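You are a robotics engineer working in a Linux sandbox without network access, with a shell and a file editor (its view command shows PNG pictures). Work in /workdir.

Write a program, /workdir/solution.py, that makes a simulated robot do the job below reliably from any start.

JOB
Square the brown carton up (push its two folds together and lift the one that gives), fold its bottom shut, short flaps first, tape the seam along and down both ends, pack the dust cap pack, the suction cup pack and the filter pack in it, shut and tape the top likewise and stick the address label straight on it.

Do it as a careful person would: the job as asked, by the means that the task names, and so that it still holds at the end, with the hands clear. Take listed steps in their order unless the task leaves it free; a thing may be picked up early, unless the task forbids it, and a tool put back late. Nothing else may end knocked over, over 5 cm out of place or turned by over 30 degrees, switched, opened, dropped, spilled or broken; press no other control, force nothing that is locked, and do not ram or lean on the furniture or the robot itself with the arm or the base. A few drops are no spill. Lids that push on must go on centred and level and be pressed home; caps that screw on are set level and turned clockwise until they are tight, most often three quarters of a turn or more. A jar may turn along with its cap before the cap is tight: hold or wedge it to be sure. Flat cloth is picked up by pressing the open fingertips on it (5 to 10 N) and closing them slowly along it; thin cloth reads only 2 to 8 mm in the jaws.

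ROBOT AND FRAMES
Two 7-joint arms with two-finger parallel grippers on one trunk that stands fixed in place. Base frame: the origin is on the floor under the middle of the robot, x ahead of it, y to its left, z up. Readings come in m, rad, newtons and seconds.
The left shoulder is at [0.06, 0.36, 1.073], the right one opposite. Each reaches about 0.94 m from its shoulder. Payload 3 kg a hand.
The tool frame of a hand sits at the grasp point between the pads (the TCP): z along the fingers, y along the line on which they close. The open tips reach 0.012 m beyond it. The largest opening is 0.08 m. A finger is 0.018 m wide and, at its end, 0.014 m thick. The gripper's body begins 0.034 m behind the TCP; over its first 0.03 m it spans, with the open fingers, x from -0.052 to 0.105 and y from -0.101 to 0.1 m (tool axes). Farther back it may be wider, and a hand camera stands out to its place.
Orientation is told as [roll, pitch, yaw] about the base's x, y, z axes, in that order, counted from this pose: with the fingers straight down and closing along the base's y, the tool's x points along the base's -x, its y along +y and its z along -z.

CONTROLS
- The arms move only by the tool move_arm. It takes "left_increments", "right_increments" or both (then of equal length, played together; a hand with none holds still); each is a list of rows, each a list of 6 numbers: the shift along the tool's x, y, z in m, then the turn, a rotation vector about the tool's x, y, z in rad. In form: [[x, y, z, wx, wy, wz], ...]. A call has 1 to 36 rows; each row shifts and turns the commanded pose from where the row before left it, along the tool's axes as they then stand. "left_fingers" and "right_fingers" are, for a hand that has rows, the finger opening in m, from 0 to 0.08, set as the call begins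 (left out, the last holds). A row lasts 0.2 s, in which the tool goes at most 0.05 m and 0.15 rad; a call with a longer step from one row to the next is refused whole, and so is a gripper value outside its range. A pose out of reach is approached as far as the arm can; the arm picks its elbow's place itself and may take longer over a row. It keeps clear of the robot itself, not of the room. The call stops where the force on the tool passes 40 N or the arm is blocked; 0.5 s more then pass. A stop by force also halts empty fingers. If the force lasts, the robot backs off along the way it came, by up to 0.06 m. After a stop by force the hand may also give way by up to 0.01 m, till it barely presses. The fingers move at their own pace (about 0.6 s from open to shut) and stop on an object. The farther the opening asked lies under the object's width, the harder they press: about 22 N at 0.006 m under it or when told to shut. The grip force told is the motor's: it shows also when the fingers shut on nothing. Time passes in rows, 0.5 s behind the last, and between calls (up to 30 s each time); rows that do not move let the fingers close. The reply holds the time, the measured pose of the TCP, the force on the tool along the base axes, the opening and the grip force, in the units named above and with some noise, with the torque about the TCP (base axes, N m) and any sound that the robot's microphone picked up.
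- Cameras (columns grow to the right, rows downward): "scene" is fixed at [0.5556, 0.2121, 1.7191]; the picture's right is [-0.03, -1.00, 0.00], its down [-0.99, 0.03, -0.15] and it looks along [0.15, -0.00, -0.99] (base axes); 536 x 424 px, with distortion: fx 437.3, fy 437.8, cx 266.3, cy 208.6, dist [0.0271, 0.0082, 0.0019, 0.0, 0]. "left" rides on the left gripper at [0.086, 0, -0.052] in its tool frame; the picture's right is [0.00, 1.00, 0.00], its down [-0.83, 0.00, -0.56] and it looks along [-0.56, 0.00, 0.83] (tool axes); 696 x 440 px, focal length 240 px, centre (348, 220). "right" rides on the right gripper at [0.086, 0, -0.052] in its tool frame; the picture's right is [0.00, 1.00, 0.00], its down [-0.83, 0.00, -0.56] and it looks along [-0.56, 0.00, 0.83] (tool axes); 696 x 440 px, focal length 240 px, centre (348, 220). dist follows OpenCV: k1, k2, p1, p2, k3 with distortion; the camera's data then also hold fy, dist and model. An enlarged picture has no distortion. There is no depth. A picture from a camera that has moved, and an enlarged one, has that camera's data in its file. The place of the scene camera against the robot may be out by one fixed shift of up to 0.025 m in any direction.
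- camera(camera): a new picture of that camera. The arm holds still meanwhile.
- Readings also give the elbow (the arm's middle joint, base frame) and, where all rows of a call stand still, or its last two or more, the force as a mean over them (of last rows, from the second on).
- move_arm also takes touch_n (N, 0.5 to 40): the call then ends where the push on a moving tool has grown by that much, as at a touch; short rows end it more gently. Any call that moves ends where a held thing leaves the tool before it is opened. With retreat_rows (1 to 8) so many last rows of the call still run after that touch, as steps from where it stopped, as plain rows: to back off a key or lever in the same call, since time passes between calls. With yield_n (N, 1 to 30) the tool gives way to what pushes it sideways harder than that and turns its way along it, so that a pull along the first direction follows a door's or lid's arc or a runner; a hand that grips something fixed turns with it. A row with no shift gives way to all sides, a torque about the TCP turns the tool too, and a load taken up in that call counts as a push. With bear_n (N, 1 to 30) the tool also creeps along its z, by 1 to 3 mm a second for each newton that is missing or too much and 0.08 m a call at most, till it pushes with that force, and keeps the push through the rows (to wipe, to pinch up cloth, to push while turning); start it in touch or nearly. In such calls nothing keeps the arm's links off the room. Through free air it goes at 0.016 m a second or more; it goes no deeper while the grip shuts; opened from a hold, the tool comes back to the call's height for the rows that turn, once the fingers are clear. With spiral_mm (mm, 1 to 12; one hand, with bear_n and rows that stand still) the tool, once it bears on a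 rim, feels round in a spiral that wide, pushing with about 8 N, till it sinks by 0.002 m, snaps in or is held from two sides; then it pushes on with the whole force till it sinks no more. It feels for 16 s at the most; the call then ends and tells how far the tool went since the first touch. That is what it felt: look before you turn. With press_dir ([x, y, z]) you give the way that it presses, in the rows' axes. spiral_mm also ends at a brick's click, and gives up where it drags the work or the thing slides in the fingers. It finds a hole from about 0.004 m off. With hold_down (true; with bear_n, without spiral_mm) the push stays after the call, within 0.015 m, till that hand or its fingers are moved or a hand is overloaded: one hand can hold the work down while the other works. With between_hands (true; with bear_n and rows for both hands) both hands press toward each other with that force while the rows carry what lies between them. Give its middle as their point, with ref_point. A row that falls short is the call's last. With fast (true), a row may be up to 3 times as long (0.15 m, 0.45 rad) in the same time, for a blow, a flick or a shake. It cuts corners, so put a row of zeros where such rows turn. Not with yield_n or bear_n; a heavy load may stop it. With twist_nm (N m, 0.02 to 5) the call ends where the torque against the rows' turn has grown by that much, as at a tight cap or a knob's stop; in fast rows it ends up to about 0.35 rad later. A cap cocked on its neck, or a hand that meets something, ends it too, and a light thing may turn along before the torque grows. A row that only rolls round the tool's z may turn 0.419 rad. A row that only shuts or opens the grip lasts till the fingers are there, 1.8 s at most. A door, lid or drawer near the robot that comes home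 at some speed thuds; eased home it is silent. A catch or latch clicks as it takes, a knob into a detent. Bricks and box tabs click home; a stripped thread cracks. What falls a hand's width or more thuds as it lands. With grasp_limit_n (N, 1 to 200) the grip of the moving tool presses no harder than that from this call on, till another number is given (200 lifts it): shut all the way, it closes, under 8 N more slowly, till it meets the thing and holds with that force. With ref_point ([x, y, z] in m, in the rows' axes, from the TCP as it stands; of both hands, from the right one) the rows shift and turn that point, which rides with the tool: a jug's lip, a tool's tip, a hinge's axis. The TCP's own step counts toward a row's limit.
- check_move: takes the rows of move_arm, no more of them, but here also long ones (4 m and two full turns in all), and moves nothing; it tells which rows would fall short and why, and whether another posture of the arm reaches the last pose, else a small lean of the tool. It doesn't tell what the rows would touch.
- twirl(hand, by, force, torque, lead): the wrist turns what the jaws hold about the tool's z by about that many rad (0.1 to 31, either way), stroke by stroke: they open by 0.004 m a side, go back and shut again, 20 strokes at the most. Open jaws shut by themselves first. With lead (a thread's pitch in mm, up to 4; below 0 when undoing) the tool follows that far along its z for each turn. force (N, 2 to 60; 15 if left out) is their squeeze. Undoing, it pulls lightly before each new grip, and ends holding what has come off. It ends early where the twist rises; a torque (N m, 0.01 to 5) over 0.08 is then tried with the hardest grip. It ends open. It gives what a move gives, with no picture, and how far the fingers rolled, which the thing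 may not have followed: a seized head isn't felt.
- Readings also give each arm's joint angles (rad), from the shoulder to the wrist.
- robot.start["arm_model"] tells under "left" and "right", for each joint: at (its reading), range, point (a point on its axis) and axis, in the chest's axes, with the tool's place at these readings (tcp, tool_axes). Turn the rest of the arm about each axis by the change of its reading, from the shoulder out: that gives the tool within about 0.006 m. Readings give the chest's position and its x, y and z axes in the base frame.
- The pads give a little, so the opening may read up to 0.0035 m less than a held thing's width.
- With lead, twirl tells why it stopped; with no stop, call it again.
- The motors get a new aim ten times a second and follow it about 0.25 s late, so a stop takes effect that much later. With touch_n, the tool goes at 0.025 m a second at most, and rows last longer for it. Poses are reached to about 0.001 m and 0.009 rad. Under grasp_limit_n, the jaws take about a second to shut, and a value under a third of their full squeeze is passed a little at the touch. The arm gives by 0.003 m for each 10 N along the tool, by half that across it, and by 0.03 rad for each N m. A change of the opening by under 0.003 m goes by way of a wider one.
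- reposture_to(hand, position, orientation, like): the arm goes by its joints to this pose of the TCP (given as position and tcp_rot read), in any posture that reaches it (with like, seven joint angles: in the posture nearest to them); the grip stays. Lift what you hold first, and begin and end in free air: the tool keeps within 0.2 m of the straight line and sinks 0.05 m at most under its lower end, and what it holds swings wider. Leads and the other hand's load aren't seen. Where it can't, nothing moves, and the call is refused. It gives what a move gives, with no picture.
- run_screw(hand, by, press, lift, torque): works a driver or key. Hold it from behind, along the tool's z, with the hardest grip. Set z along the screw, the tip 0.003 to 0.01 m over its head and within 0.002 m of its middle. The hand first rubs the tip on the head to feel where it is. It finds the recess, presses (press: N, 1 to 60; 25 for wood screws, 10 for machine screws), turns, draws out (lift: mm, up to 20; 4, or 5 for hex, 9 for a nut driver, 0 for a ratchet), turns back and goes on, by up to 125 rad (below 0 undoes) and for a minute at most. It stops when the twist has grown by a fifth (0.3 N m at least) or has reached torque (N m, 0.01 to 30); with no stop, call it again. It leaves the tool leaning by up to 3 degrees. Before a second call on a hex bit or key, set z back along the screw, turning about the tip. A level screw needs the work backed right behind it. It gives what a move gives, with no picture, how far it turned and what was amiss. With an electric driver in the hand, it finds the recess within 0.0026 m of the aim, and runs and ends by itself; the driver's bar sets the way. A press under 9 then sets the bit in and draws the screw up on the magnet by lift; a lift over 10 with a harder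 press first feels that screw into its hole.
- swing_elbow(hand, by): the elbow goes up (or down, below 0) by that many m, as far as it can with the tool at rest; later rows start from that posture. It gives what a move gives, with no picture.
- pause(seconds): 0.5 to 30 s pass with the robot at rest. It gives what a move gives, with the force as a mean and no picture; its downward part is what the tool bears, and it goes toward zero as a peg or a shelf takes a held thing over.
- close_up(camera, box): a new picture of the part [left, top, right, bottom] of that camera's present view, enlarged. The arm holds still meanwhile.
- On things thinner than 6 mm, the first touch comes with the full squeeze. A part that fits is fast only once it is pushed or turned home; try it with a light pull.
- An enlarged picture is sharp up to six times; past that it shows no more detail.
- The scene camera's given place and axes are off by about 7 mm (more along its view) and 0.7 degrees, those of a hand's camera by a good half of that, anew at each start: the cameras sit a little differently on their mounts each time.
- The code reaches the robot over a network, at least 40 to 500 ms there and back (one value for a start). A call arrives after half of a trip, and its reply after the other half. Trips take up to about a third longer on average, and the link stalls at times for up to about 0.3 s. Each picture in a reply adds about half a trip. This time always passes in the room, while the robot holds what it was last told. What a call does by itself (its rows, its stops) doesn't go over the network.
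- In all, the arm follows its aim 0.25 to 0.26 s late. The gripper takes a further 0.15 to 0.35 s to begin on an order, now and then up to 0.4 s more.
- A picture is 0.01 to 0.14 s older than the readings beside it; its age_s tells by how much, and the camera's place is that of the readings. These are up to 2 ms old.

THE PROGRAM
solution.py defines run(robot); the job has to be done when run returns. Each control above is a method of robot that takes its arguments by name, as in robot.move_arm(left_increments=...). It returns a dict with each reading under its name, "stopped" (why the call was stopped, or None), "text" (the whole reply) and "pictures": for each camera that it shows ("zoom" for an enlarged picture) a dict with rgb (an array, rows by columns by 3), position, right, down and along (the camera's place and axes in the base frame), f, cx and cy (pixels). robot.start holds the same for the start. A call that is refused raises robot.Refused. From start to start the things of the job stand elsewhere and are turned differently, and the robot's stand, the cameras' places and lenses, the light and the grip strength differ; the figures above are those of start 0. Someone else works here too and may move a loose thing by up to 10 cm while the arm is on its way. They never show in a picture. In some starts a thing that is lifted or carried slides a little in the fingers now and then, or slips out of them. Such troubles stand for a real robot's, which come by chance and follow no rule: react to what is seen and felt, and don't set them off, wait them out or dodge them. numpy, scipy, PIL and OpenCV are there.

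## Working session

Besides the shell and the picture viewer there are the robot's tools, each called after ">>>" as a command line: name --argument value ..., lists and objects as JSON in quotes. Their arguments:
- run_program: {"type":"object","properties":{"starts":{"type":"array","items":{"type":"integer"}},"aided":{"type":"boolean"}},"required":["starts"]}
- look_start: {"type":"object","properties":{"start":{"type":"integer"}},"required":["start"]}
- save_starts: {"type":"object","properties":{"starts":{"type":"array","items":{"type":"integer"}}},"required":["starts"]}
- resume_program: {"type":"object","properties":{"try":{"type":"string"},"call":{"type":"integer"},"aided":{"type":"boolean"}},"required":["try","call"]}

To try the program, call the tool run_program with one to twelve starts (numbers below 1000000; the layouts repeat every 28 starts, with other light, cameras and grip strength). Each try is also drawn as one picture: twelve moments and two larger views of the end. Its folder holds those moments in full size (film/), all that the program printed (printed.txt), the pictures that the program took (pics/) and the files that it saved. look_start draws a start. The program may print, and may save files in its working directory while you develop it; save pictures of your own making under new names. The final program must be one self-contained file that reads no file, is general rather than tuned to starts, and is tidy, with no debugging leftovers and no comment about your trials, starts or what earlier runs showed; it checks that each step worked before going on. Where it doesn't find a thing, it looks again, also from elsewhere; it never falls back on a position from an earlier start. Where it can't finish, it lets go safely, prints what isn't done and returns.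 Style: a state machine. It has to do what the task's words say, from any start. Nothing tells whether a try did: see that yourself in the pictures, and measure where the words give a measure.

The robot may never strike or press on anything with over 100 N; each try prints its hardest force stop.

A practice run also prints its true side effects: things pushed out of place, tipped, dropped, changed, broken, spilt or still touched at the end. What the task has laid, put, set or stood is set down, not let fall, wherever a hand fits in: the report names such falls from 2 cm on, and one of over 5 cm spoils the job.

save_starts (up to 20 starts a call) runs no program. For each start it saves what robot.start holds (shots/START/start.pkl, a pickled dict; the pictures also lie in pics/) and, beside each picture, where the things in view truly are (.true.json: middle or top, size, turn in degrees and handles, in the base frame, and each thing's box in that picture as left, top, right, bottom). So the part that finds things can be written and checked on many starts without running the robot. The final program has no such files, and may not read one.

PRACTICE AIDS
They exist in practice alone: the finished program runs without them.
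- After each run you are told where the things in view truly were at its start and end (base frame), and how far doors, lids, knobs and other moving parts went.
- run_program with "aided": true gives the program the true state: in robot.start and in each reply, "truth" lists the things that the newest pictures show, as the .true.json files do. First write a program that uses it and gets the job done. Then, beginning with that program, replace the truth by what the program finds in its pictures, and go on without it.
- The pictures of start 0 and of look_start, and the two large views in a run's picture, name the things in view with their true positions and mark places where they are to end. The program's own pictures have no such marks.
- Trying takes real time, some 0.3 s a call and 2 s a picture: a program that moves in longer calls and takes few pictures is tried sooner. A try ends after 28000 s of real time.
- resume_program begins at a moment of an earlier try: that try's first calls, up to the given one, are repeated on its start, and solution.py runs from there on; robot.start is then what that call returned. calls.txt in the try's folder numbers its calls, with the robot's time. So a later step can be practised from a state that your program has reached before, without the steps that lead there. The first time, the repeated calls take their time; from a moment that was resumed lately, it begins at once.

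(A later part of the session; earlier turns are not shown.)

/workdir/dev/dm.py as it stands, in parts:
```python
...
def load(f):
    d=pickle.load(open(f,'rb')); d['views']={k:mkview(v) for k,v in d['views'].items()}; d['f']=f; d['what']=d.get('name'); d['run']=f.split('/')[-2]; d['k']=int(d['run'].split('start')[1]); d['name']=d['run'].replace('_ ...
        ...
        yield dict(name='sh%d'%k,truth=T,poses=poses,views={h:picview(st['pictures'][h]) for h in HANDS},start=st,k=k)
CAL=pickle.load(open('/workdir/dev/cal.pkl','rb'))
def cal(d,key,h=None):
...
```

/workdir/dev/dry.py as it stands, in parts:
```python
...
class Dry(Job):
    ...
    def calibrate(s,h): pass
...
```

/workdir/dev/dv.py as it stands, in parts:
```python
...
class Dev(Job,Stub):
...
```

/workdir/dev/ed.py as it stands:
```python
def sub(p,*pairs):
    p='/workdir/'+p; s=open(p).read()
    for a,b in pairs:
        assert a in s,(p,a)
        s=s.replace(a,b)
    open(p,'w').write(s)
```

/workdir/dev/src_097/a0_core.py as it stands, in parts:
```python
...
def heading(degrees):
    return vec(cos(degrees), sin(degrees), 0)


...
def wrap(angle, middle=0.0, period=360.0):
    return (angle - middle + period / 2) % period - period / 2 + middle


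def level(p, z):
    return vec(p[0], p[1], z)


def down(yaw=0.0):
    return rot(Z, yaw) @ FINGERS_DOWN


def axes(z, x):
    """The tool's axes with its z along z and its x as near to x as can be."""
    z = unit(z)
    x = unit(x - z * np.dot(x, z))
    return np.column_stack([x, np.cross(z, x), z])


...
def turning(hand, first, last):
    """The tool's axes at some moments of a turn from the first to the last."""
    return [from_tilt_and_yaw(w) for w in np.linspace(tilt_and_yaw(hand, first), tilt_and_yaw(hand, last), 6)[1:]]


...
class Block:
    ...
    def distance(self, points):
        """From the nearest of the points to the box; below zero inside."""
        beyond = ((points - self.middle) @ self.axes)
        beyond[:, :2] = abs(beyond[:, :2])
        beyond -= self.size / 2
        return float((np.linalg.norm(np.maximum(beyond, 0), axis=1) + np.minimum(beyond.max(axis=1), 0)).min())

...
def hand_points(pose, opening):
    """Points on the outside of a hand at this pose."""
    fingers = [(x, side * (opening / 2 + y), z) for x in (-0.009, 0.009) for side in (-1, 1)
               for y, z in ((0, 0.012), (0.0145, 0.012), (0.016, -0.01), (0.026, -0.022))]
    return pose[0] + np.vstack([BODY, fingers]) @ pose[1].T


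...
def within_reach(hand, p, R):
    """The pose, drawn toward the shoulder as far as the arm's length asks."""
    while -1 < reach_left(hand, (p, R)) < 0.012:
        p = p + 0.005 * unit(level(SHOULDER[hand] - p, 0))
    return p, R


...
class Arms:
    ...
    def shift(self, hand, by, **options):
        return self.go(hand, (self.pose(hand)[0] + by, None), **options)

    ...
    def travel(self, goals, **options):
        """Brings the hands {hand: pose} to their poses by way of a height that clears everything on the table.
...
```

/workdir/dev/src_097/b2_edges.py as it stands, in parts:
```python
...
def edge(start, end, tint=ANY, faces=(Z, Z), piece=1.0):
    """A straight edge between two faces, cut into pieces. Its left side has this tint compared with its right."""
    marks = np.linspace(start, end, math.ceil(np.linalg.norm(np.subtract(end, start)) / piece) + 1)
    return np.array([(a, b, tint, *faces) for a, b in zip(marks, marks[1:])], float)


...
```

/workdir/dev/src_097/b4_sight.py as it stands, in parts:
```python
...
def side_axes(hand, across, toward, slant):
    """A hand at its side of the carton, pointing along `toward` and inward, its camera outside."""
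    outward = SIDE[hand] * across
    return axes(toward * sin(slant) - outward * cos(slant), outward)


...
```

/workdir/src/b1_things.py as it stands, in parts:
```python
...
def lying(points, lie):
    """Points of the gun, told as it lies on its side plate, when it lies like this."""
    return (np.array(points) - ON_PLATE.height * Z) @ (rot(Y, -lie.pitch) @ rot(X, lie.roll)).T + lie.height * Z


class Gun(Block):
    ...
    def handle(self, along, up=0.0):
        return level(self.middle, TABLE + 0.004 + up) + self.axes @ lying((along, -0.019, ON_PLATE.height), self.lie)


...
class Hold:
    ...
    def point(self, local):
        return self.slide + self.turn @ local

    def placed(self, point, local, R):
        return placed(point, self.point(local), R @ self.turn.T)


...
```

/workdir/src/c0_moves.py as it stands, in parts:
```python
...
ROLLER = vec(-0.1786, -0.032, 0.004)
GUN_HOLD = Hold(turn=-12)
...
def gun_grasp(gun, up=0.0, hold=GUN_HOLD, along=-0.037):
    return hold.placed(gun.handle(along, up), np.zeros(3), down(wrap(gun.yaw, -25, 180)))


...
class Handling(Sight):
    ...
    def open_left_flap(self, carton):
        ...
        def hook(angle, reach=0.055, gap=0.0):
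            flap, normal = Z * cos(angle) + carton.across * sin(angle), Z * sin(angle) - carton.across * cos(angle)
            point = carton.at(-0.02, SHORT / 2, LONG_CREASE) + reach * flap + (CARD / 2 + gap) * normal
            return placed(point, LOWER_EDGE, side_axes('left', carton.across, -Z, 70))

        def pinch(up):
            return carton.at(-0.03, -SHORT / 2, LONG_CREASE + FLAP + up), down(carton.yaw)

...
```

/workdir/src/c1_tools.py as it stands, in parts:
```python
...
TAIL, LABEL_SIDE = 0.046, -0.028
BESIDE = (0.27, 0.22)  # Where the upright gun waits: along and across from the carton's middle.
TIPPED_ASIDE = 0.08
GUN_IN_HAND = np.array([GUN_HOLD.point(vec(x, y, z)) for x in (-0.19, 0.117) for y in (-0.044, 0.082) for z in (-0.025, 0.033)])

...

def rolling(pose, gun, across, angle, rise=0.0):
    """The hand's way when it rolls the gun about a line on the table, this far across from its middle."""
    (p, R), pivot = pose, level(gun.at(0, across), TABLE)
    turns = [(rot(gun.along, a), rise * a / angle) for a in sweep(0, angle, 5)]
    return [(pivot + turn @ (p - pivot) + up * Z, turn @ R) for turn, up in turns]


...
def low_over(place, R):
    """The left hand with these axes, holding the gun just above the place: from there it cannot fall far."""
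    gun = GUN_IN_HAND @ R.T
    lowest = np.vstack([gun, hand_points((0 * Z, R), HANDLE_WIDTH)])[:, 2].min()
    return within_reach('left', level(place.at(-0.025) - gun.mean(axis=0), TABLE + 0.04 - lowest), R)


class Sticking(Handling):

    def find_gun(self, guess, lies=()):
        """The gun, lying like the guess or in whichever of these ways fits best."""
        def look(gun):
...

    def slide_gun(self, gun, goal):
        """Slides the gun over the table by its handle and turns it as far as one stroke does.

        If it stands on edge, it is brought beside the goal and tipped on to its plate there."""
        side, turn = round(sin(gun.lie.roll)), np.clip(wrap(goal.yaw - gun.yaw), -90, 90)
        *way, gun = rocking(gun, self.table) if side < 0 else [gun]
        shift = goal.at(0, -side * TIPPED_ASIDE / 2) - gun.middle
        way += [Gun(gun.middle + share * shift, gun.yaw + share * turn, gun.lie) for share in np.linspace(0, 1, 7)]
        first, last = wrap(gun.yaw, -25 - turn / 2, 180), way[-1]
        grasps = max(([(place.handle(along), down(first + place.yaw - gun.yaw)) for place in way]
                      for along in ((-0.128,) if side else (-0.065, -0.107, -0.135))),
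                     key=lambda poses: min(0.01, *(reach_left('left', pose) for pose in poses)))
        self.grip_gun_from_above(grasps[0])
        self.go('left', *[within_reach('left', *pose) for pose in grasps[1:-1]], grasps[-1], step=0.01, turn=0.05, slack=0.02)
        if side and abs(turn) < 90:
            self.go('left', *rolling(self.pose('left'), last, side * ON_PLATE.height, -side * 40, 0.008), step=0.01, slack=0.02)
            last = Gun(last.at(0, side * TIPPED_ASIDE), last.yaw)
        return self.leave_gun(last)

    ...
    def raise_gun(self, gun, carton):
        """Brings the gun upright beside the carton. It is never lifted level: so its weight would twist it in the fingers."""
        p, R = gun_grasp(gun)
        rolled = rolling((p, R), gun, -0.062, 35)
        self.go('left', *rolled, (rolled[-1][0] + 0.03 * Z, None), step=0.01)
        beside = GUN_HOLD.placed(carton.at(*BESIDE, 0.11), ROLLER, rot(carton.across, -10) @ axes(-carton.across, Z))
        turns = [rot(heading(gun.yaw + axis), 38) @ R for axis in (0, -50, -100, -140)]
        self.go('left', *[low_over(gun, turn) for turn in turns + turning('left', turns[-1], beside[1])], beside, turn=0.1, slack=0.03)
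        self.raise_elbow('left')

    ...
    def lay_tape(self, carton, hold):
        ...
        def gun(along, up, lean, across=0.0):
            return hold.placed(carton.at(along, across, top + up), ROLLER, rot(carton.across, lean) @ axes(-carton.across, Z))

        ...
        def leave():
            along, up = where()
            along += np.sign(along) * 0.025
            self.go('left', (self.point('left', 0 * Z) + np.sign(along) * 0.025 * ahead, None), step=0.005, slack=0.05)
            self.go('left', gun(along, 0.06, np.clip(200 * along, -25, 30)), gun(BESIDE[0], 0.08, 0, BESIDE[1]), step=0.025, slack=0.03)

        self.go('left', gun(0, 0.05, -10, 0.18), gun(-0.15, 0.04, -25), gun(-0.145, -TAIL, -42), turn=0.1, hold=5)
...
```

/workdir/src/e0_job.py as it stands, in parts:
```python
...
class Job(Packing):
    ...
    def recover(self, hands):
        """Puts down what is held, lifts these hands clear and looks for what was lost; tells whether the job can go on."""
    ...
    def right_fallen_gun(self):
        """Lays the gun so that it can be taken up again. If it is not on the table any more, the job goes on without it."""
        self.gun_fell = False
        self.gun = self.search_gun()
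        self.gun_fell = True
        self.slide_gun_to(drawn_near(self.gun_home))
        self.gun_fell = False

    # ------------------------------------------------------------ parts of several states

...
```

```bash
cd /workdir; python3 - <<'E'
import sys; sys.path.insert(0,'/workdir/dev')
from ed import sub
sub('src/c0_moves.py',("carton.at(-0.02, SHORT / 2, LONG_CREASE)","carton.at(0.015, SHORT / 2, LONG_CREASE)"),("carton.at(-0.03, -SHORT / 2, LONG_CREASE + FLAP + up)","carton.at(-0.045, -SHORT / 2, LONG_CREASE + FLAP + up)"))
E
cat dev/gun3.py; cat > /tmp/a.py <<'E'
import sys; sys.path.insert(0,'/workdir/dev')
from dm import *
d=pickle.load(open('/workdir/runs/102_start151/v212.pkl','rb')); carton,gun=d['carton'],d['gun']
p, R = gun_grasp(gun)
beside = GUN_HOLD.placed(carton.at(*BESIDE, 0.11), ROLLER, rot(carton.across, -10) @ axes(-carton.across, Z))
turns = [rot(heading(gun.yaw + axis), 38) @ R for axis in (0, -50, -100, -140)]
for p,R in [low_over(gun, turn) for turn in turns + turning('left', turns[-1], beside[1])]+[beside]: print(p,'roller',p+R@GUN_HOLD.point(ROLLER),'reel',p+R@GUN_HOLD.point(vec(-.0715,.028,0)),'end',p+R@GUN_HOLD.point(vec(.115,0,0)),'y',R[:,1])
E
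cd /tmp; python3 a.py; grep "raise_gun\|leave\|put_gun_down\|tape>lay_tape " /workdir/runs/102_start144/joints.txt | cut -d' ' -f1-11 | head -16
```

```text
from gun2 import *
class G3(G2):
    cap=3000
    def st(s):
        t=s.truth.get('red tape gun',{}); return '(%.2f %.2f %d) y%d t%d'%(*t['centre'][:2],(t['centre'][2]-TABLE)*1000,t['yaw'],t['tilt'])
    def right(s,tag):
        n0=s.n; s.first=None; s.gun_fell=True; ok=s.recover(['left']); s.res.append('%s #%d-%d %s>%s%s'%(tag,n0,s.n,s.first,'' if ok and not s.gun_fell else 'BAD',s.st()))
        return ok and not s.gun_fell
    def put(s,how,yaw):
        if how=='up':
            s.slide_gun_to(Gun(s.spot+vec(.05,.36,0),yaw)); s.gun=s.turn_gun_over(s.gun)
        else:
            side=1 if how=='roller' else -1
            s.slide_gun_to(Gun(s.spot+vec(.1,.42+.05*side,0),0)); g=s.gun
            s.grip_gun_from_above((g.handle(-.04),down(g.yaw)))
            s.go('left',*rolling(s.pose('left'),g,-side*.055,side*(80 if side>0 else 74),.035 if side>0 else .012),step=.01,slack=.03)
            s.gun=s.leave_gun(Gun(g.at(0,-side*.08),g.yaw))
            if s.gun.lie is ON_REEL and how in('nose','over'):
                g=s.gun
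                if how=='nose': way=[Gun(g.at(.0012*(21.5-p)-.0008*(21.5-p)),g.yaw,on_reel(p)) for p in np.linspace(21.5,-50,9)]
                else: way=[g,Gun((s.table.near+yaw,g.middle[1]),g.yaw,ON_REEL),Gun((s.table.near+yaw,g.middle[1]),g.yaw,on_reel(28))]
                P=[(w.handle(-.128),down(g.yaw)) for w in way]; s.grip_gun_from_above(P[0]); s.go('left',*P,step=.01,slack=.03); s.gun=s.leave_gun(way[-1])
    def test(s,cases):
        s.begin()
        if s.align_carton(): s.carton=Carton(s.spot,32,UPENDED_SHUT)
        try:
            s.gun=s.gun_home=s.find_gun(s.gun)
            for how,a,s.shut in cases:
                try: s.put(how,a)
                except Trouble as e: s.res.append('PUT #%d %s'%(s.n,str(e)[:40]))
                if not s.right('%s%s'%(how,a)): break
        except Exception as e: traceback.print_exc(file=sys.stdout); s.res.append('END '+str(e)[:50])
        sys.stdout=s.out; print(*s.res,sep='; ')
[0.67  0.617 0.833] roller [0.842 0.563 0.81 ] reel [0.744 0.626 0.85 ] end [0.557 0.637 0.833] y [0.14  0.776 0.616]
[0.675 0.618 0.879] roller [0.826 0.544 0.947] reel [0.737 0.625 0.923] end [0.578 0.648 0.824] y [0.059 0.916 0.396]
[0.674 0.614 0.886] roller [0.81  0.563 0.994] reel [0.736 0.633 0.926] end [0.583 0.626 0.816] y [ 0.212  0.971 -0.107]
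[0.67  0.616 0.891] roller [0.826 0.576 0.974] reel [0.742 0.635 0.906] end [0.564 0.622 0.845] y [ 0.258  0.843 -0.472]
[0.677 0.603 0.889] roller [0.841 0.644 0.954] reel [0.738 0.649 0.888] end [0.574 0.56  0.86 ] y [-0.098  0.709 -0.698]
[0.687 0.599 0.878] roller [0.836 0.701 0.892] reel [0.73  0.656 0.85 ] end [0.6   0.524 0.885] y [-0.392  0.377 -0.839]
[0.698 0.606 0.945] roller [0.82  0.728 0.888] reel [0.721 0.654 0.89 ] end [0.633 0.526 0.997] y [-0.601 -0.039 -0.798]
[0.708 0.62  0.985] roller [0.797 0.715 0.859] reel [0.713 0.644 0.912] end [0.667 0.566 1.078] y [-0.739 -0.385 -0.553]
[0.717 0.637 0.981] roller [0.772 0.668 0.811] reel [0.705 0.629 0.906] end [0.701 0.627 1.095] y [-0.829 -0.531 -0.174]
[0.688 0.503 1.144] roller [0.743 0.534 0.973] reel [0.675 0.495 1.069] end [0.671 0.493 1.257] y [-0.829 -0.531 -0.174]
#140 fetch_gun>raise_gun l -0.25 0.73 0.03 1.7 -0.9 0.9 0.3 1.25
#141 fetch_gun>raise_gun l -1.36 1.07 0.99 1.59 0.44 1.09 0.12 1.19
#142 fetch_gun>raise_gun l -1.56 0.92 1.32 1.88 1.07 1.1 0.82 1.25
#143 fetch_gun>raise_gun>raise_elbow l -1.1 0.48 0.63 1.85 1.51 1.53 0.72 1.32
#144 fetch_gun>raise_gun>raise_elbow l -0.89 0.42 0.38 1.85 1.6 1.62 0.72 1.33
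#146 tape>lay_tape l -0.66 -0.05 1.16 2.91 2.5 1.55 -0.55 1.39
#147 tape>lay_tape l -0.7 0.05 1.12 2.88 2.41 1.52 -0.61 1.39
#175 tape>lay_tape>leave l -0.54 0.78 0.49 1.59 1.82 1.09 1.42 1.25
#176 tape>lay_tape>leave l -0.87 0.44 0.38 1.76 1.63 1.57 0.98 1.33
#177 tape>lay_tape l -0.87 0.44 0.38 1.76 1.63 1.57 0.96 1.33
#178 tape>lay_tape l -0.87 0.44 0.38 1.76 1.63 1.57 0.96 1.33
#179 return_gun>put_gun_down l -0.43 0.68 -0.01 1.66 0.39 0.94 -0.34 1.27
#180 return_gun>put_gun_down l -0.27 0.78 -0.12 1.58 -0.03 0.97 -0.52 1.24
#181 return_gun>put_gun_down l -0.27 0.78 -0.12 1.58 -0.03 0.97 -0.52 1.24
#182 return_gun>put_gun_down l -0.27 0.85 -0.11 1.48 -0.02 0.99 -0.52 1.22
#183 return_gun>put_gun_down l -0.27 0.9 -0.1 1.46 -0.02 0.96 -0.52 1.2
```

```bash
cd /workdir; python3 - <<'E'
import sys; sys.path.insert(0,'/workdir/dev')
from ed import sub
sub('src/c1_tools.py',
("BESIDE = (0.27, 0.22)  # Where the upright gun waits: along and across from the carton's middle.\n",""),
("GUN_IN_HAND = np.array([GUN_HOLD.point(vec(x, y, z)) for x in (-0.19, 0.117) for y in (-0.044, 0.082) for z in (-0.025, 0.033)])",
"""GUN_OUTLINE = [(-0.19, -0.044), (-0.19, -0.01), (0.117, -0.012), (0.117, 0.012),
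               *[(-0.0715 + 0.056 * cos(a), 0.028 + 0.056 * sin(a)) for a in range(0, 360, 45)]]
GUN_IN_HAND = np.array([GUN_HOLD.point(vec(x, y, z)) for x, y in GUN_OUTLINE for z in (-0.025, 0.033)])"""),
("""    gun = GUN_IN_HAND @ R.T
    lowest = np.vstack([gun, hand_points((0 * Z, R), HANDLE_WIDTH)])[:, 2].min()
    return within_reach('left', level(place.at(-0.025) - gun.mean(axis=0), TABLE + 0.04 - lowest), R)
""","""    gun = GUN_IN_HAND @ R.T
    lowest = np.vstack([gun, hand_points((0 * Z, R), HANDLE_WIDTH)])[:, 2].min()
    return within_reach('left', level(place.middle - gun.mean(axis=0), TABLE + 0.04 - lowest), R)


def beside(carton, height):
    \"\"\"The left hand with the upright gun beside the carton: its roller is this high, and it leans away from the table's edge.\"\"\"
    return GUN_HOLD.placed(level(carton.at(0.23, 0.24), height), ROLLER, rot(carton.across, 14) @ axes(-carton.across, Z))
"""),
("""        beside = GUN_HOLD.placed(carton.at(*BESIDE, 0.11), ROLLER, rot(carton.across, -10) @ axes(-carton.across, Z))
""","""        ready = beside(carton, carton.middle[2] + 0.08)
"""),
("turning('left', turns[-1], beside[1])], beside,","turning('left', turns[-1], ready[1])], ready,"),
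("""            self.go('left', gun(along, 0.06, np.clip(200 * along, -25, 30)), gun(BESIDE[0], 0.08, 0, BESIDE[1]), step=0.025, slack=0.03)
""","""            up, lean = up if along > 0.14 else 0.06, np.clip(210 * along, -25, 30)
            self.go('left', gun(along, up, lean), gun(max(along, 0), up, lean, 0.14), beside(carton, TABLE + 0.06), step=0.025, slack=0.03)
"""),
("""    def slide_gun(self, gun, goal):""","""    def draw_gun_from(self, gun, carton):
        \"\"\"Draws a gun that lies too near the carton to be gripped away from it, with the fingertips on its reel.\"\"\"
        reel = level(gun.middle, TABLE) + gun.axes @ lying((*REEL, ON_PLATE.height), gun.lie)
        p, R = placed(reel + 0.085 * Z, TIP, side_axes('left', carton.across, -Z, 62))
        self.travel({'left': (p + 0.1 * (Z + carton.across), R)}, fingers=0.012)
        self.go('left', (p, R), step=0.01, touch_n=8)
        self.shift('left', -0.07 * Z, step=0.003, touch_n=2)
        self.shift('left', 0 * Z, hold=4, bear_n=9, press=-Z)
        self.shift('left', 0.11 * Y, step=0.005, bear_n=9, press=-Z, slack=0.02)
        self.shift('left', 0.05 * Z, step=0.01, slack=0.02)
        return self.find_gun(Gun(gun.middle + 0.09 * Y, gun.yaw), LIES)

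    def slide_gun(self, gun, goal):"""),
("""def rolling(pose""","""def hemmed_in(gun, carton):
    \"\"\"Whether the carton is in the way of a hand on the gun's handle.\"\"\"
    poses = [(gun.handle(along), down(wrap(gun.yaw, -25, 180))) for along in (-0.06, -0.135)]
    return min(carton.hull.distance(hand_points(pose, 0.06)) for pose in poses) < 0.015


def rolling(pose"""))
sub('src/e0_job.py',("""        self.gun_fell = True
        self.slide_gun_to""","""        self.gun_fell = True
        for _ in range(3):
            if hemmed_in(self.gun, self.carton):
                self.gun = self.draw_gun_from(self.gun, self.carton)
        self.slide_gun_to"""))
E
cd /tmp; python3 /workdir/dev/dry.py 2 | tail -3; cd /workdir; cat > solution.py <<'E'
import sys; sys.path.insert(0,'/workdir/dev')
from dv import *
def run(robot):
    s=Dev(robot); d=pickle.load(open('/workdir/runs/102_start146/v244.pkl','rb')); s.carton,s.gun,s.table=d['carton'],d['gun'],d['table']; s.gun_home=s.gun; s.wood['left']=d['wood']; s.spot=vec(.62,.19,0)
    out=sys.stdout; sys.stdout=open('log.txt','a',1)
    s.calibrate('left'); s.gun_fell=True; s.recover(['left']); sys.stdout=out
E
```

```text
2; calls; 381; square_carton/r clear 0.012
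{'square_carton': (np.float64(0.023), 54), 'fold_short': (np.float64(0.019), 90), 'fold_left': (np.float64(0.005), 97), 'make_room': (np.float64(0.013), 198), 'stick_label': (np.float64(0.022), 363)}
```

>>> resume_program --try "102_start146" --call 242 --aided true

```text
start 146: the program ran to its end; ended at 735 s after 39 calls; force stops 0; side effects: none; picture: runs/104_start146/film.png
truly, at the start (base frame, m): dust cap pack middle [0.804, -0.121, 0.76], turned 115.0 degrees; brown carton inside top [0.607, 0.323, 0.818], turned -89.0 degrees; suction cup pack middle [0.892, 0.176, 0.758], turned -130.0 degrees; filter pack middle [0.685, 0.005, 0.756], turned 23.0 degrees; address label middle [0.863, 0.021, 0.815], turned -84.0 degrees; brown carton left bottom flap middle [0.566, 0.358, 0.748], turned to 0.0 degrees (shut 90.0, open 0.0); brown carton front bottom flap middle [0.563, 0.322, 0.742], turned to 0.0 degrees (shut 90.0, open 0.0); brown carton left wall middle [0.649, 0.359, 0.748], turned to 2.0 degrees (shut 90.0, open 0.0); brown carton back bottom flap middle [0.565, 0.172, 0.751], turned to 0.0 degrees (shut 90.0, open 0.0); brown carton back wall middle [0.652, 0.174, 0.751], turned to 178.0 degrees (shut 90.0, open 0.0); brown carton left top flap middle [0.731, 0.36, 0.748], turned to 0.0 degrees (shut 90.0, open 0.0); brown carton front top flap middle [0.736, 0.325, 0.742], turned to 0.0 degrees (shut 90.0, open 0.0)
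truly, at the end (base frame, m): brown carton middle [0.59, 0.264, 0.864], turned -148.0 degrees; dust cap pack middle [0.804, -0.121, 0.76], turned 115.0 degrees; brown carton inside top [0.63, 0.199, 0.906], turned -148.0 degrees; suction cup pack middle [0.577, -0.165, 0.758], turned 180.0 degrees; filter pack middle [0.576, -0.072, 0.756], turned 0.0 degrees; address label middle [0.863, 0.021, 0.815], turned -84.0 degrees; red tape gun middle [0.752, 0.618, 0.769], turned -13.0 degrees; brown carton left wall middle [0.723, 0.256, 0.864], turned to 87.7 degrees (shut 90.0, open 0.0); brown carton left bottom flap middle [0.689, 0.237, 0.908], turned to 90.0 degrees (shut 90.0, open 0.0); brown carton front bottom flap middle [0.61, 0.232, 0.912], turned to 90.2 degrees (shut 90.0, open 0.0); brown carton left top flap middle [0.723, 0.256, 0.782], turned to 0.0 degrees (shut 90.0, open 0.0); brown carton front top flap middle [0.59, 0.263, 0.778], turned to 1.2 degrees (shut 90.0, open 0.0)
truly, parts that move: brown carton left bottom flap turns from 90 (shut) to 0 (open) degrees: 0 at the start, 0 to 115.6 on the way, 90 at the end; brown carton front bottom flap turns from 90 (shut) to 0 (open) degrees: 0 at the start, -0.6 to 90.3 on the way, 90.2 at the end; brown carton left wall turns from 90 (shut) to 0 (open) degrees: 2 at the start, 2 to 132.2 on the way, 87.7 at the end; brown carton back bottom flap turns from 90 (shut) to 0 (open) degrees: 0 at the start, 0 to 90.3 on the way, 90.3 at the end; brown carton back wall turns from 90 (shut) to 0 (open) degrees: 178 at the start, 47.8 to 178 on the way, 92.3 at the end; brown carton left top flap turns from 90 (shut) to 0 (open) degrees: 0 at the start, 0 to 0 on the way, 0 at the end; brown carton front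 top flap turns from 90 (shut) to 0 (open) degrees: 0 at the start, 0 to 6.9 on the way, 1.2 at the end; brown carton back top flap turns from 90 (shut) to 0 (open) degrees: 0 at the start, 0 to 7.4 on the way, 1 at the end
```

```bash
cd /workdir; cat dev/devmode.sh; cat dev/build.sh; wc -l src/*; ls runs | tail -5
```

```text
#!/bin/bash
printf "import sys; sys.path.insert(0,'/workdir/dev')\nfrom dv import *\ndef run(robot): Dev(robot).play()\n" > /workdir/solution.py
#!/bin/bash
cat /workdir/src/[a-y]*.py > /workdir/solution.py; python3 -m py_compile /workdir/solution.py && wc -l /workdir/solution.py
   356 src/a0_core.py
    89 src/b1_things.py
   142 src/b2_edges.py
   214 src/b3_find.py
   131 src/b4_sight.py
   296 src/c0_moves.py
   308 src/c1_tools.py
   227 src/d0_packs.py
   344 src/e0_job.py
  2107 total
102_start149
102_start150
102_start151
103_start151
104_start146
```

```bash
cd /workdir; cp -r src dev/src_104; dev/devmode.sh; cat src/a0_core.py src/b1_things.py
```

```text
import copy
import math
import re
from collections import Counter, namedtuple
from contextlib import suppress
from itertools import zip_longest

import cv2
import numpy as np
from scipy.stats import theilslopes
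from scipy.spatial.transform import Rotation

X, Y, Z = np.eye(3)
HANDS = ('left', 'right')
SIDE = {'left': 1, 'right': -1}
SHOULDER = {'left': np.array([0.06, 0.36, 1.073]), 'right': np.array([0.06, -0.36, 1.073])}
FINGERS_DOWN = np.diag([-1.0, 1.0, -1.0])
TABLE, ABOVE_ALL = 0.74, 1.06
REST = {'left': (0.56, 0.58, 1.1), 'right': (0.58, -0.53, 1.1)}
AT_EASE = {'left': (-0.42, 0.0, 0.0, 2.02, 0.0, 1.14, -0.76), 'right': (-0.32, 0.0, 0.0, 2.02, 0.0, 1.14, -0.66)}


# ---------------------------------------------------------------- geometry

def vec(*values):
    return np.array(values, float)


def unit(v):
    return np.asarray(v, float) / np.linalg.norm(v)


def sin(degrees):
    return math.sin(math.radians(degrees))


def cos(degrees):
    return math.cos(math.radians(degrees))


def rot(axis, degrees):
    return cv2.Rodrigues(unit(axis) * math.radians(degrees))[0]


def heading(degrees):
    return vec(cos(degrees), sin(degrees), 0)


def bearing(v):
    return math.degrees(math.atan2(v[1], v[0]))


def wrap(angle, middle=0.0, period=360.0):
    return (angle - middle + period / 2) % period - period / 2 + middle


def level(p, z):
    return vec(p[0], p[1], z)


def down(yaw=0.0):
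    return rot(Z, yaw) @ FINGERS_DOWN


def axes(z, x):
    """The tool's axes with its z along z and its x as near to x as can be."""
    z = unit(z)
    x = unit(x - z * np.dot(x, z))
    return np.column_stack([x, np.cross(z, x), z])


def placed(point, local, R):
    """The tool pose with axes R that brings the tool's point `local` to `point`."""
    return point - R @ local, R


def tilt_and_yaw(hand, R):
    """Splits a tool orientation into a tilt and a yaw within the range of that hand's wrist."""
    axis = vec(R[1, 2], -R[0, 2], 0)
    size = np.linalg.norm(axis)
    tilt = axis / size * math.atan2(size, -R[2, 2]) if size > 1e-9 else np.zeros(3)
    upright = cv2.Rodrigues(-tilt)[0] @ R
    return np.r_[tilt, math.radians(wrap(bearing(-upright[:, 0]), -50 if hand == 'left' else 70))]


def from_tilt_and_yaw(w):
    return cv2.Rodrigues(w[:3])[0] @ down(math.degrees(w[3]))


def turning(hand, first, last):
    """The tool's axes at some moments of a turn from the first to the last."""
    return [from_tilt_and_yaw(w) for w in np.linspace(tilt_and_yaw(hand, first), tilt_and_yaw(hand, last), 6)[1:]]


RIM = np.array([(a, b, 0) for a in range(-2, 3) for b in range(-2, 3) if 2 in (abs(a), abs(b))]) / 4


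class Block:
    """A box that stands on the table; its size is length (along its yaw), width and height."""

    def __init__(self, middle, yaw, size):
        self.middle, self.yaw, self.size = level(middle, TABLE + size[2] / 2), yaw, np.array(size, float)
        self.axes = rot(Z, yaw)
        self.along, self.across = self.axes.T[:2]

    def at(self, along=0.0, across=0.0, up=0.0):
        return self.middle + along * self.along + across * self.across + up * Z

    def outline(self):
        """Points round its foot."""
        return level(self.middle, TABLE) + (RIM * self.size) @ self.axes.T

    def distance(self, points):
        """From the nearest of the points to the box; below zero inside."""
        beyond = ((points - self.middle) @ self.axes)
        beyond[:, :2] = abs(beyond[:, :2])
        beyond -= self.size / 2
        return float((np.linalg.norm(np.maximum(beyond, 0), axis=1) + np.minimum(beyond.max(axis=1), 0)).min())

    def gap_to(self, other):
        return min(self.distance(other.outline()), other.distance(self.outline()))


# ---------------------------------------------------------------- the arms

BODY = np.array([(side * x, y, z) for side in (-1, 1) for x, z in ((0.021, -0.034), (0.031, -0.075), (0.03, -0.108))
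                 for y in np.linspace(-0.102, 0.102, 13)]
                + [(x, y, z) for y in (-0.018, 0, 0.018)
                   for x, z in ((-0.054, -0.045), (-0.054, -0.085), (0.076, -0.062), (0.095, -0.049), (0.11, -0.069))]
                + [(0.046 * cos(a), 0.046 * sin(a), z) for a in range(0, 360, 30) for z in (-0.11, -0.16)])


def hand_points(pose, opening):
    """Points on the outside of a hand at this pose."""
    fingers = [(x, side * (opening / 2 + y), z) for x in (-0.009, 0.009) for side in (-1, 1)
               for y, z in ((0, 0.012), (0.0145, 0.012), (0.016, -0.01), (0.026, -0.022))]
    return pose[0] + np.vstack([BODY, fingers]) @ pose[1].T


def reach_left(hand, pose):
    """How much farther the arm could stretch at this pose; below zero also where the wrist cannot turn so far."""
    p, R = pose
    wrist = p - 0.2104 * R[:, 2] - SHOULDER[hand]
    depth = wrist @ R[:, 2]
    stretch = math.hypot(np.linalg.norm(wrist - depth * R[:, 2]) - 0.088, depth)
    yaw = math.degrees(tilt_and_yaw(hand, R)[3]) - bearing(wrist)
    return 0.715 - stretch if abs(yaw + 45 * SIDE[hand]) < 145 else -1.0


def within_reach(hand, p, R):
    """The pose, drawn toward the shoulder as far as the arm's length asks."""
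    while -1 < reach_left(hand, (p, R)) < 0.012:
        p = p + 0.005 * unit(level(SHOULDER[hand] - p, 0))
    return p, R


def high(hand, p, R):
    return within_reach(hand, level(p, max(p[2], ABOVE_ALL)), R)


def at_rest(hand):
    return vec(*REST[hand]), down(-20 * SIDE[hand])


class Trouble(Exception):
    """A step did not go as planned."""


class OutOfReach(Trouble):
    """An arm could not follow its way."""


def require(condition, complaint):
    if not condition:
        raise Trouble(complaint)


class Arms:
    """Moves the hands through poses (position, axes) given in the base frame."""

    def __init__(self, robot):
        self.robot = robot
        self.reply = robot.start
        self.heard = ''

    def call(self, name, **arguments):
        try:
            reply = getattr(self.robot, name)(**arguments)
        except self.robot.Refused as refusal:
            raise Trouble(f'{name} was refused: {refusal}')
        if 'left_position' in reply:
            self.reply = reply
        self.heard += ' '.join(re.findall(r'heard: (.*)', reply['text']))
        return reply

    def pose(self, hand):
        turn = Rotation.from_euler('xyz', self.reply[hand + '_tcp_rot']).as_matrix()
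        return vec(*self.reply[hand + '_position']), turn @ FINGERS_DOWN

    def point(self, hand, local):
        p, R = self.pose(hand)
        return p + R @ local

    def force(self, hand):
        return vec(*self.reply.get(hand + '_mean force', self.reply[hand + '_wrist_force']))

    def gap(self, hand):
        return self.reply[hand + '_finger_gap']

    def joint_room(self, hand, joint):
        """By how many degrees that joint (1 is at the shoulder) can still turn down and up."""
        low, high = self.robot.start['arm_model'][hand]['range'][joint - 1]
        angle = self.reply[hand + '_joint angles'][joint - 1]
        return math.degrees(angle - low), math.degrees(high - angle)

    def _stages(self, ways):
        """The poses of all hands, stage by stage; None in a pose keeps that part of the pose before."""
        stages = [{hand: self.pose(hand) for hand in ways}]
        for poses in zip_longest(*ways.values(), fillvalue=(None, None)):
            stages.append({hand: [old if new is None else new for old, new in zip(stages[-1][hand], pose)]
                           for hand, pose in zip(ways, poses)})
        return stages[1:]

    def _rows(self, stages, step, turn):
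        """Rows of equal number for all hands, and for each row the stage that it leads to."""
        now = {hand: self.pose(hand) for hand in stages[0]}
        rows, leads_to = {hand: [] for hand in now}, []
        for i, stage in enumerate(stages):
            legs, count = {}, 1
            for hand, (p1, R1) in stage.items():
                p0, R0 = now[hand]
                w0, w1 = tilt_and_yaw(hand, R0), tilt_and_yaw(hand, R1)
                if np.trace(R0.T @ R1) > 1:
                    w1[3] = wrap(w1[3], w0[3], 2 * math.pi)
                swing = np.linalg.norm(w1[:3] - w0[:3])
                angle = math.hypot(swing, abs(w1[3] - w0[3]) + swing * min(1, np.linalg.norm(w0[:3] + w1[:3]) / 4))
                count = max(count, math.ceil(np.linalg.norm(p1 - p0) / step - 0.05), math.ceil(angle / turn - 0.05))
                legs[hand] = p0, p1, w0, w1
            leads_to += [i] * count
            for hand, (p0, p1, w0, w1) in legs.items():
                for k in range(1, count + 1):
                    p, R = p0 + (p1 - p0) * k / count, from_tilt_and_yaw(w0 + (w1 - w0) * k / count)
                    before, turned = now[hand]
                    rows[hand].append([*(turned.T @ (p - before)), *Rotation.from_matrix(turned.T @ R).as_rotvec()])
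                    now[hand] = p, R
        return rows, leads_to

    def _play(self, rows, fingers, press, options):
        """Plays the rows until they end or are stopped; returns the index of the row that fell short, if one did."""
        first = next(iter(rows))
        for i in range(0, len(rows[first]), 36):
            arguments = {hand + '_increments': r[i:i + 36] for hand, r in rows.items()}
            if fingers is not None and i == 0:
                arguments.update({hand + '_fingers': fingers[hand] if isinstance(fingers, dict) else fingers for hand in rows})
            if press is not None:
                arguments['press_dir'] = (self.pose(first)[1].T @ unit(press)).tolist()
            reply = self.call('move_arm', **arguments, **options)
            short = re.search(r'out of reach.*?row (\d+)', reply['text'])
            if reply['stopped']:
                break
            if short:
                return i + int(short[1]) - 1
        return None

    def off(self, hand, pose):
        """How far the hand is from the pose; a turn counts by the arc of a point 0.15 m from its axis."""
        p, R = self.pose(hand)
        return max(np.linalg.norm(p - pose[0]), 0.15 * Rotation.from_matrix(R.T @ pose[1]).magnitude())

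    def move(self, ways, fingers=None, step=0.04, turn=0.13, hold=0, press=None, slack=0.006, **options):
        """Plays the ways {hand: [pose, ...]} together; tells whether a touch ended them.

        `press` is the direction of bear_n in the base frame; `slack` is how far short of a pose the arm may stay."""
        stages = self._stages(ways)
        for attempt in range(5):
            rows, leads_to = self._rows(stages, step, turn)
            short = self._play({hand: np.array(r + [[0.0] * 6] * hold).tolist() for hand, r in rows.items()}, fingers, press, options)
            stopped = self.reply['stopped']
            require(not stopped or 'touch_n' in options and 'as was asked' in stopped, stopped)
            if short is None:
                return bool(stopped)
            stages = stages[leads_to[min(short, len(leads_to) - 1)]:]
            while all(self.off(hand, pose) < slack for hand, pose in stages[0].items()):
                if len(stages) == 1:
                    return False
                stages = stages[1:]
            for hand in HANDS if attempt == 2 else ():
                self.raise_elbow(hand)
        raise OutOfReach('a pose was out of reach')

    def go(self, hand, *way, **options):
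        return self.move({hand: list(way)}, **options)

    def shift(self, hand, by, **options):
        return self.go(hand, (self.pose(hand)[0] + by, None), **options)

    def shift_both(self, by, **options):
        return self.move({hand: [(self.pose(hand)[0] + by(hand), None)] for hand in HANDS}, **options)

    def grip(self, hand, opening, rows=5, **options):
        self.go(hand, (None, None), fingers=opening, hold=rows - 1, **options)

    def travel(self, goals, **options):
        """Brings the hands {hand: pose} to their poses by way of a height that clears everything on the table.

        An arm that does not get there, or arrives wound up, is set at ease and comes again by its joints."""
        goals = {hand: within_reach(hand, *goal) for hand, goal in goals.items()}

        def come(hands):
            self.move({hand: [high(hand, *self.pose(hand)), high(hand, *goals[hand]), goals[hand]] for hand in hands}, slack=0.03, **options)

        with suppress(OutOfReach):
            come(goals)
        awkward = [hand for hand in goals if self.wound_up(hand) or self.off(hand, goals[hand]) > 0.03]
        for hand in awkward:
            self.ease(hand)
        for hand in awkward:
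            self.reposture(hand, high(hand, *goals[hand]), AT_EASE[hand])
            come([hand])

    def withdraw(self, *hands):
        self.travel({hand: at_rest(hand) for hand in hands})

    def wound_up(self, hand):
        """Whether the upper arm has turned far about its own axis, as it does when rows lead the elbow past the upright."""
        return min(self.joint_room(hand, 3)) < 90

    def ease(self, hand):
        """Takes the hand up and to its place of rest, and sets all joints far from their limits there."""
        self.go(hand, high(hand, *self.pose(hand)), at_rest(hand), slack=1)
        if not self.reposture(hand, at_rest(hand), AT_EASE[hand]):
            self.raise_elbow(hand)
            self.reposture(hand, at_rest(hand), AT_EASE[hand])

    def raise_elbow(self, hand):
        """Swings the elbow up as far as it goes."""
        for _ in range(2):
            with suppress(Trouble):
                self.call('swing_elbow', hand=hand, by=0.3)

    def reposture(self, hand, pose, like):
        """Goes to the pose by the joints, in the posture nearest to `like`; tells whether there was such a way."""
        turn = Rotation.from_matrix(pose[1] @ FINGERS_DOWN).as_euler('xyz')
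        try:
            reply = self.call('reposture_to', hand=hand, position=pose[0].tolist(), orientation=turn.tolist(), like=list(like))
        except Trouble:
            return False
        require(not reply['stopped'], reply['stopped'])
        return True

    def take_posture(self, hand, pose, like):
        """Changes to that posture at a pose in free air, by way of the place of rest if need be."""
        if not self.reposture(hand, pose, like):
            self.ease(hand)
            self.reposture(hand, high(hand, *pose), like)
            self.go(hand, high(hand, *pose), pose, slack=0.03)


# ---------------------------------------------------------------- the things

LONG, SHORT, FLAP, CARD = 0.2235, 0.153, 0.075, 0.004
SHORT_CREASE, LONG_CREASE = 0.0445, 0.0485
FLAT = (0.37, 0.246, 0.011)
PACKS = {'dust cap pack': (0.085, 0.052, 0.04), 'suction cup pack': (0.08, 0.05, 0.036), 'filter pack': (0.09, 0.048, 0.032)}
GUN = (0.307, 0.125, 0.058)
LABEL, FEEDER = (0.114, 0.076, 0.075), (0.118, 0.12, 0.075)

# How the squared carton can stand: the size of its hull, and the middle of its walls (along from the hull's, above the table).
Stance = namedtuple('Stance', 'size offset height top')
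TUBE = Stance((0.247, 0.157, 0.2275), 0.0, 0.1135, 'wall')
UPENDED = Stance((0.2275, 0.157, 0.247), 0.0, 0.1235, 'open')
UPENDED_SHUT = Stance((0.2275, 0.157, 0.174), 0.0, 0.1235, 'shut')
UPENDED_TAPED = Stance((0.2275, 0.157, 0.174), 0.0, 0.1235, 'taped')
UPENDED_AJAR = Stance((0.2275, 0.157, 0.174), 0.0, 0.1235, 'ajar')
ON_END = Stance((0.174, 0.157, 0.2275), 0.0365, 0.1135, 'wall')
UPRIGHT = Stance((0.2275, 0.157, 0.174), 0.0, 0.0505, 'open')
UPRIGHT_WIDE = Stance((0.2275, 0.157, 0.174), 0.0, 0.0505, 'left flap out')
UPRIGHT_SHUT = Stance((0.2275, 0.157, 0.101), 0.0, 0.0505, 'shut')
UPRIGHT_TAPED = Stance((0.2275, 0.157, 0.101), 0.0, 0.0505, 'taped')
UPRIGHT_AJAR = Stance((0.2275, 0.157, 0.101), 0.0, 0.0505, 'ajar')


class Carton(Block):
    """The squared carton; its middle is that of its walls, and its long walls run along its yaw.

    Its skew is how many degrees its corners are off square."""

    def __init__(self, middle, yaw, stance, skew=0.0):
        super().__init__(middle, yaw, stance.size)
        self.stance, self.skew = stance, skew
        self.hull = Block(self.at(-stance.offset), yaw, stance.size)
        self.middle = level(middle, TABLE + stance.height)

    def as_in(self, stance):
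        return Carton(self.middle, self.yaw, stance)


# How the tape gun can lie: rolled about its length, pitched nose up, and the height of its middle.
Lie = namedtuple('Lie', 'roll pitch height')
REEL, REEL_RADIUS, NOSE = (0.0345, 0.009), 0.0533, GUN[0] / 2


def on_reel(pitch):
    return Lie(-90, pitch, REEL_RADIUS - REEL[0] * sin(pitch) + REEL[1] * cos(pitch))


ON_PLATE, UPTURNED, ON_ROLLER, ON_REEL = Lie(0, 0, 0.029), Lie(180, 1.5, 0.03), Lie(90, 6.5, 0.047), on_reel(21.5)
ON_EDGE = ON_ROLLER, ON_REEL, on_reel(42), on_reel(-47)
LIES = ON_PLATE, UPTURNED, *ON_EDGE


def lying(points, lie):
    """Points of the gun, told as it lies on its side plate, when it lies like this."""
    return (np.array(points) - ON_PLATE.height * Z) @ (rot(Y, -lie.pitch) @ rot(X, lie.roll)).T + lie.height * Z


class Gun(Block):

    def __init__(self, middle, yaw, lie=ON_PLATE):
        super().__init__(middle, yaw, GUN)
        self.lie = lie

    def handle(self, along, up=0.0):
        return level(self.middle, TABLE + 0.004 + up) + self.axes @ lying((along, -0.019, ON_PLATE.height), self.lie)


Table = namedtuple('Table', 'near right left')
TABLE_LENGTH = 1.2


class Hold:
    """How far a held thing has slid and turned from where it was meant to lie in the tool frame."""

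    def __init__(self, slide=(0.0, 0.0, 0.0), turn=0.0):
        self.slide, self.angle, self.turn = vec(*slide), turn, rot(Y, turn)

    def point(self, local):
        return self.slide + self.turn @ local

    def placed(self, point, local, R):
        return placed(point, self.point(local), R @ self.turn.T)


def corners(block):
    return block.middle + np.array([(a, b, c) for a in (-1, 1) for b in (-1, 1) for c in (-1, 1)]) * block.size / 2 @ block.axes.T
```

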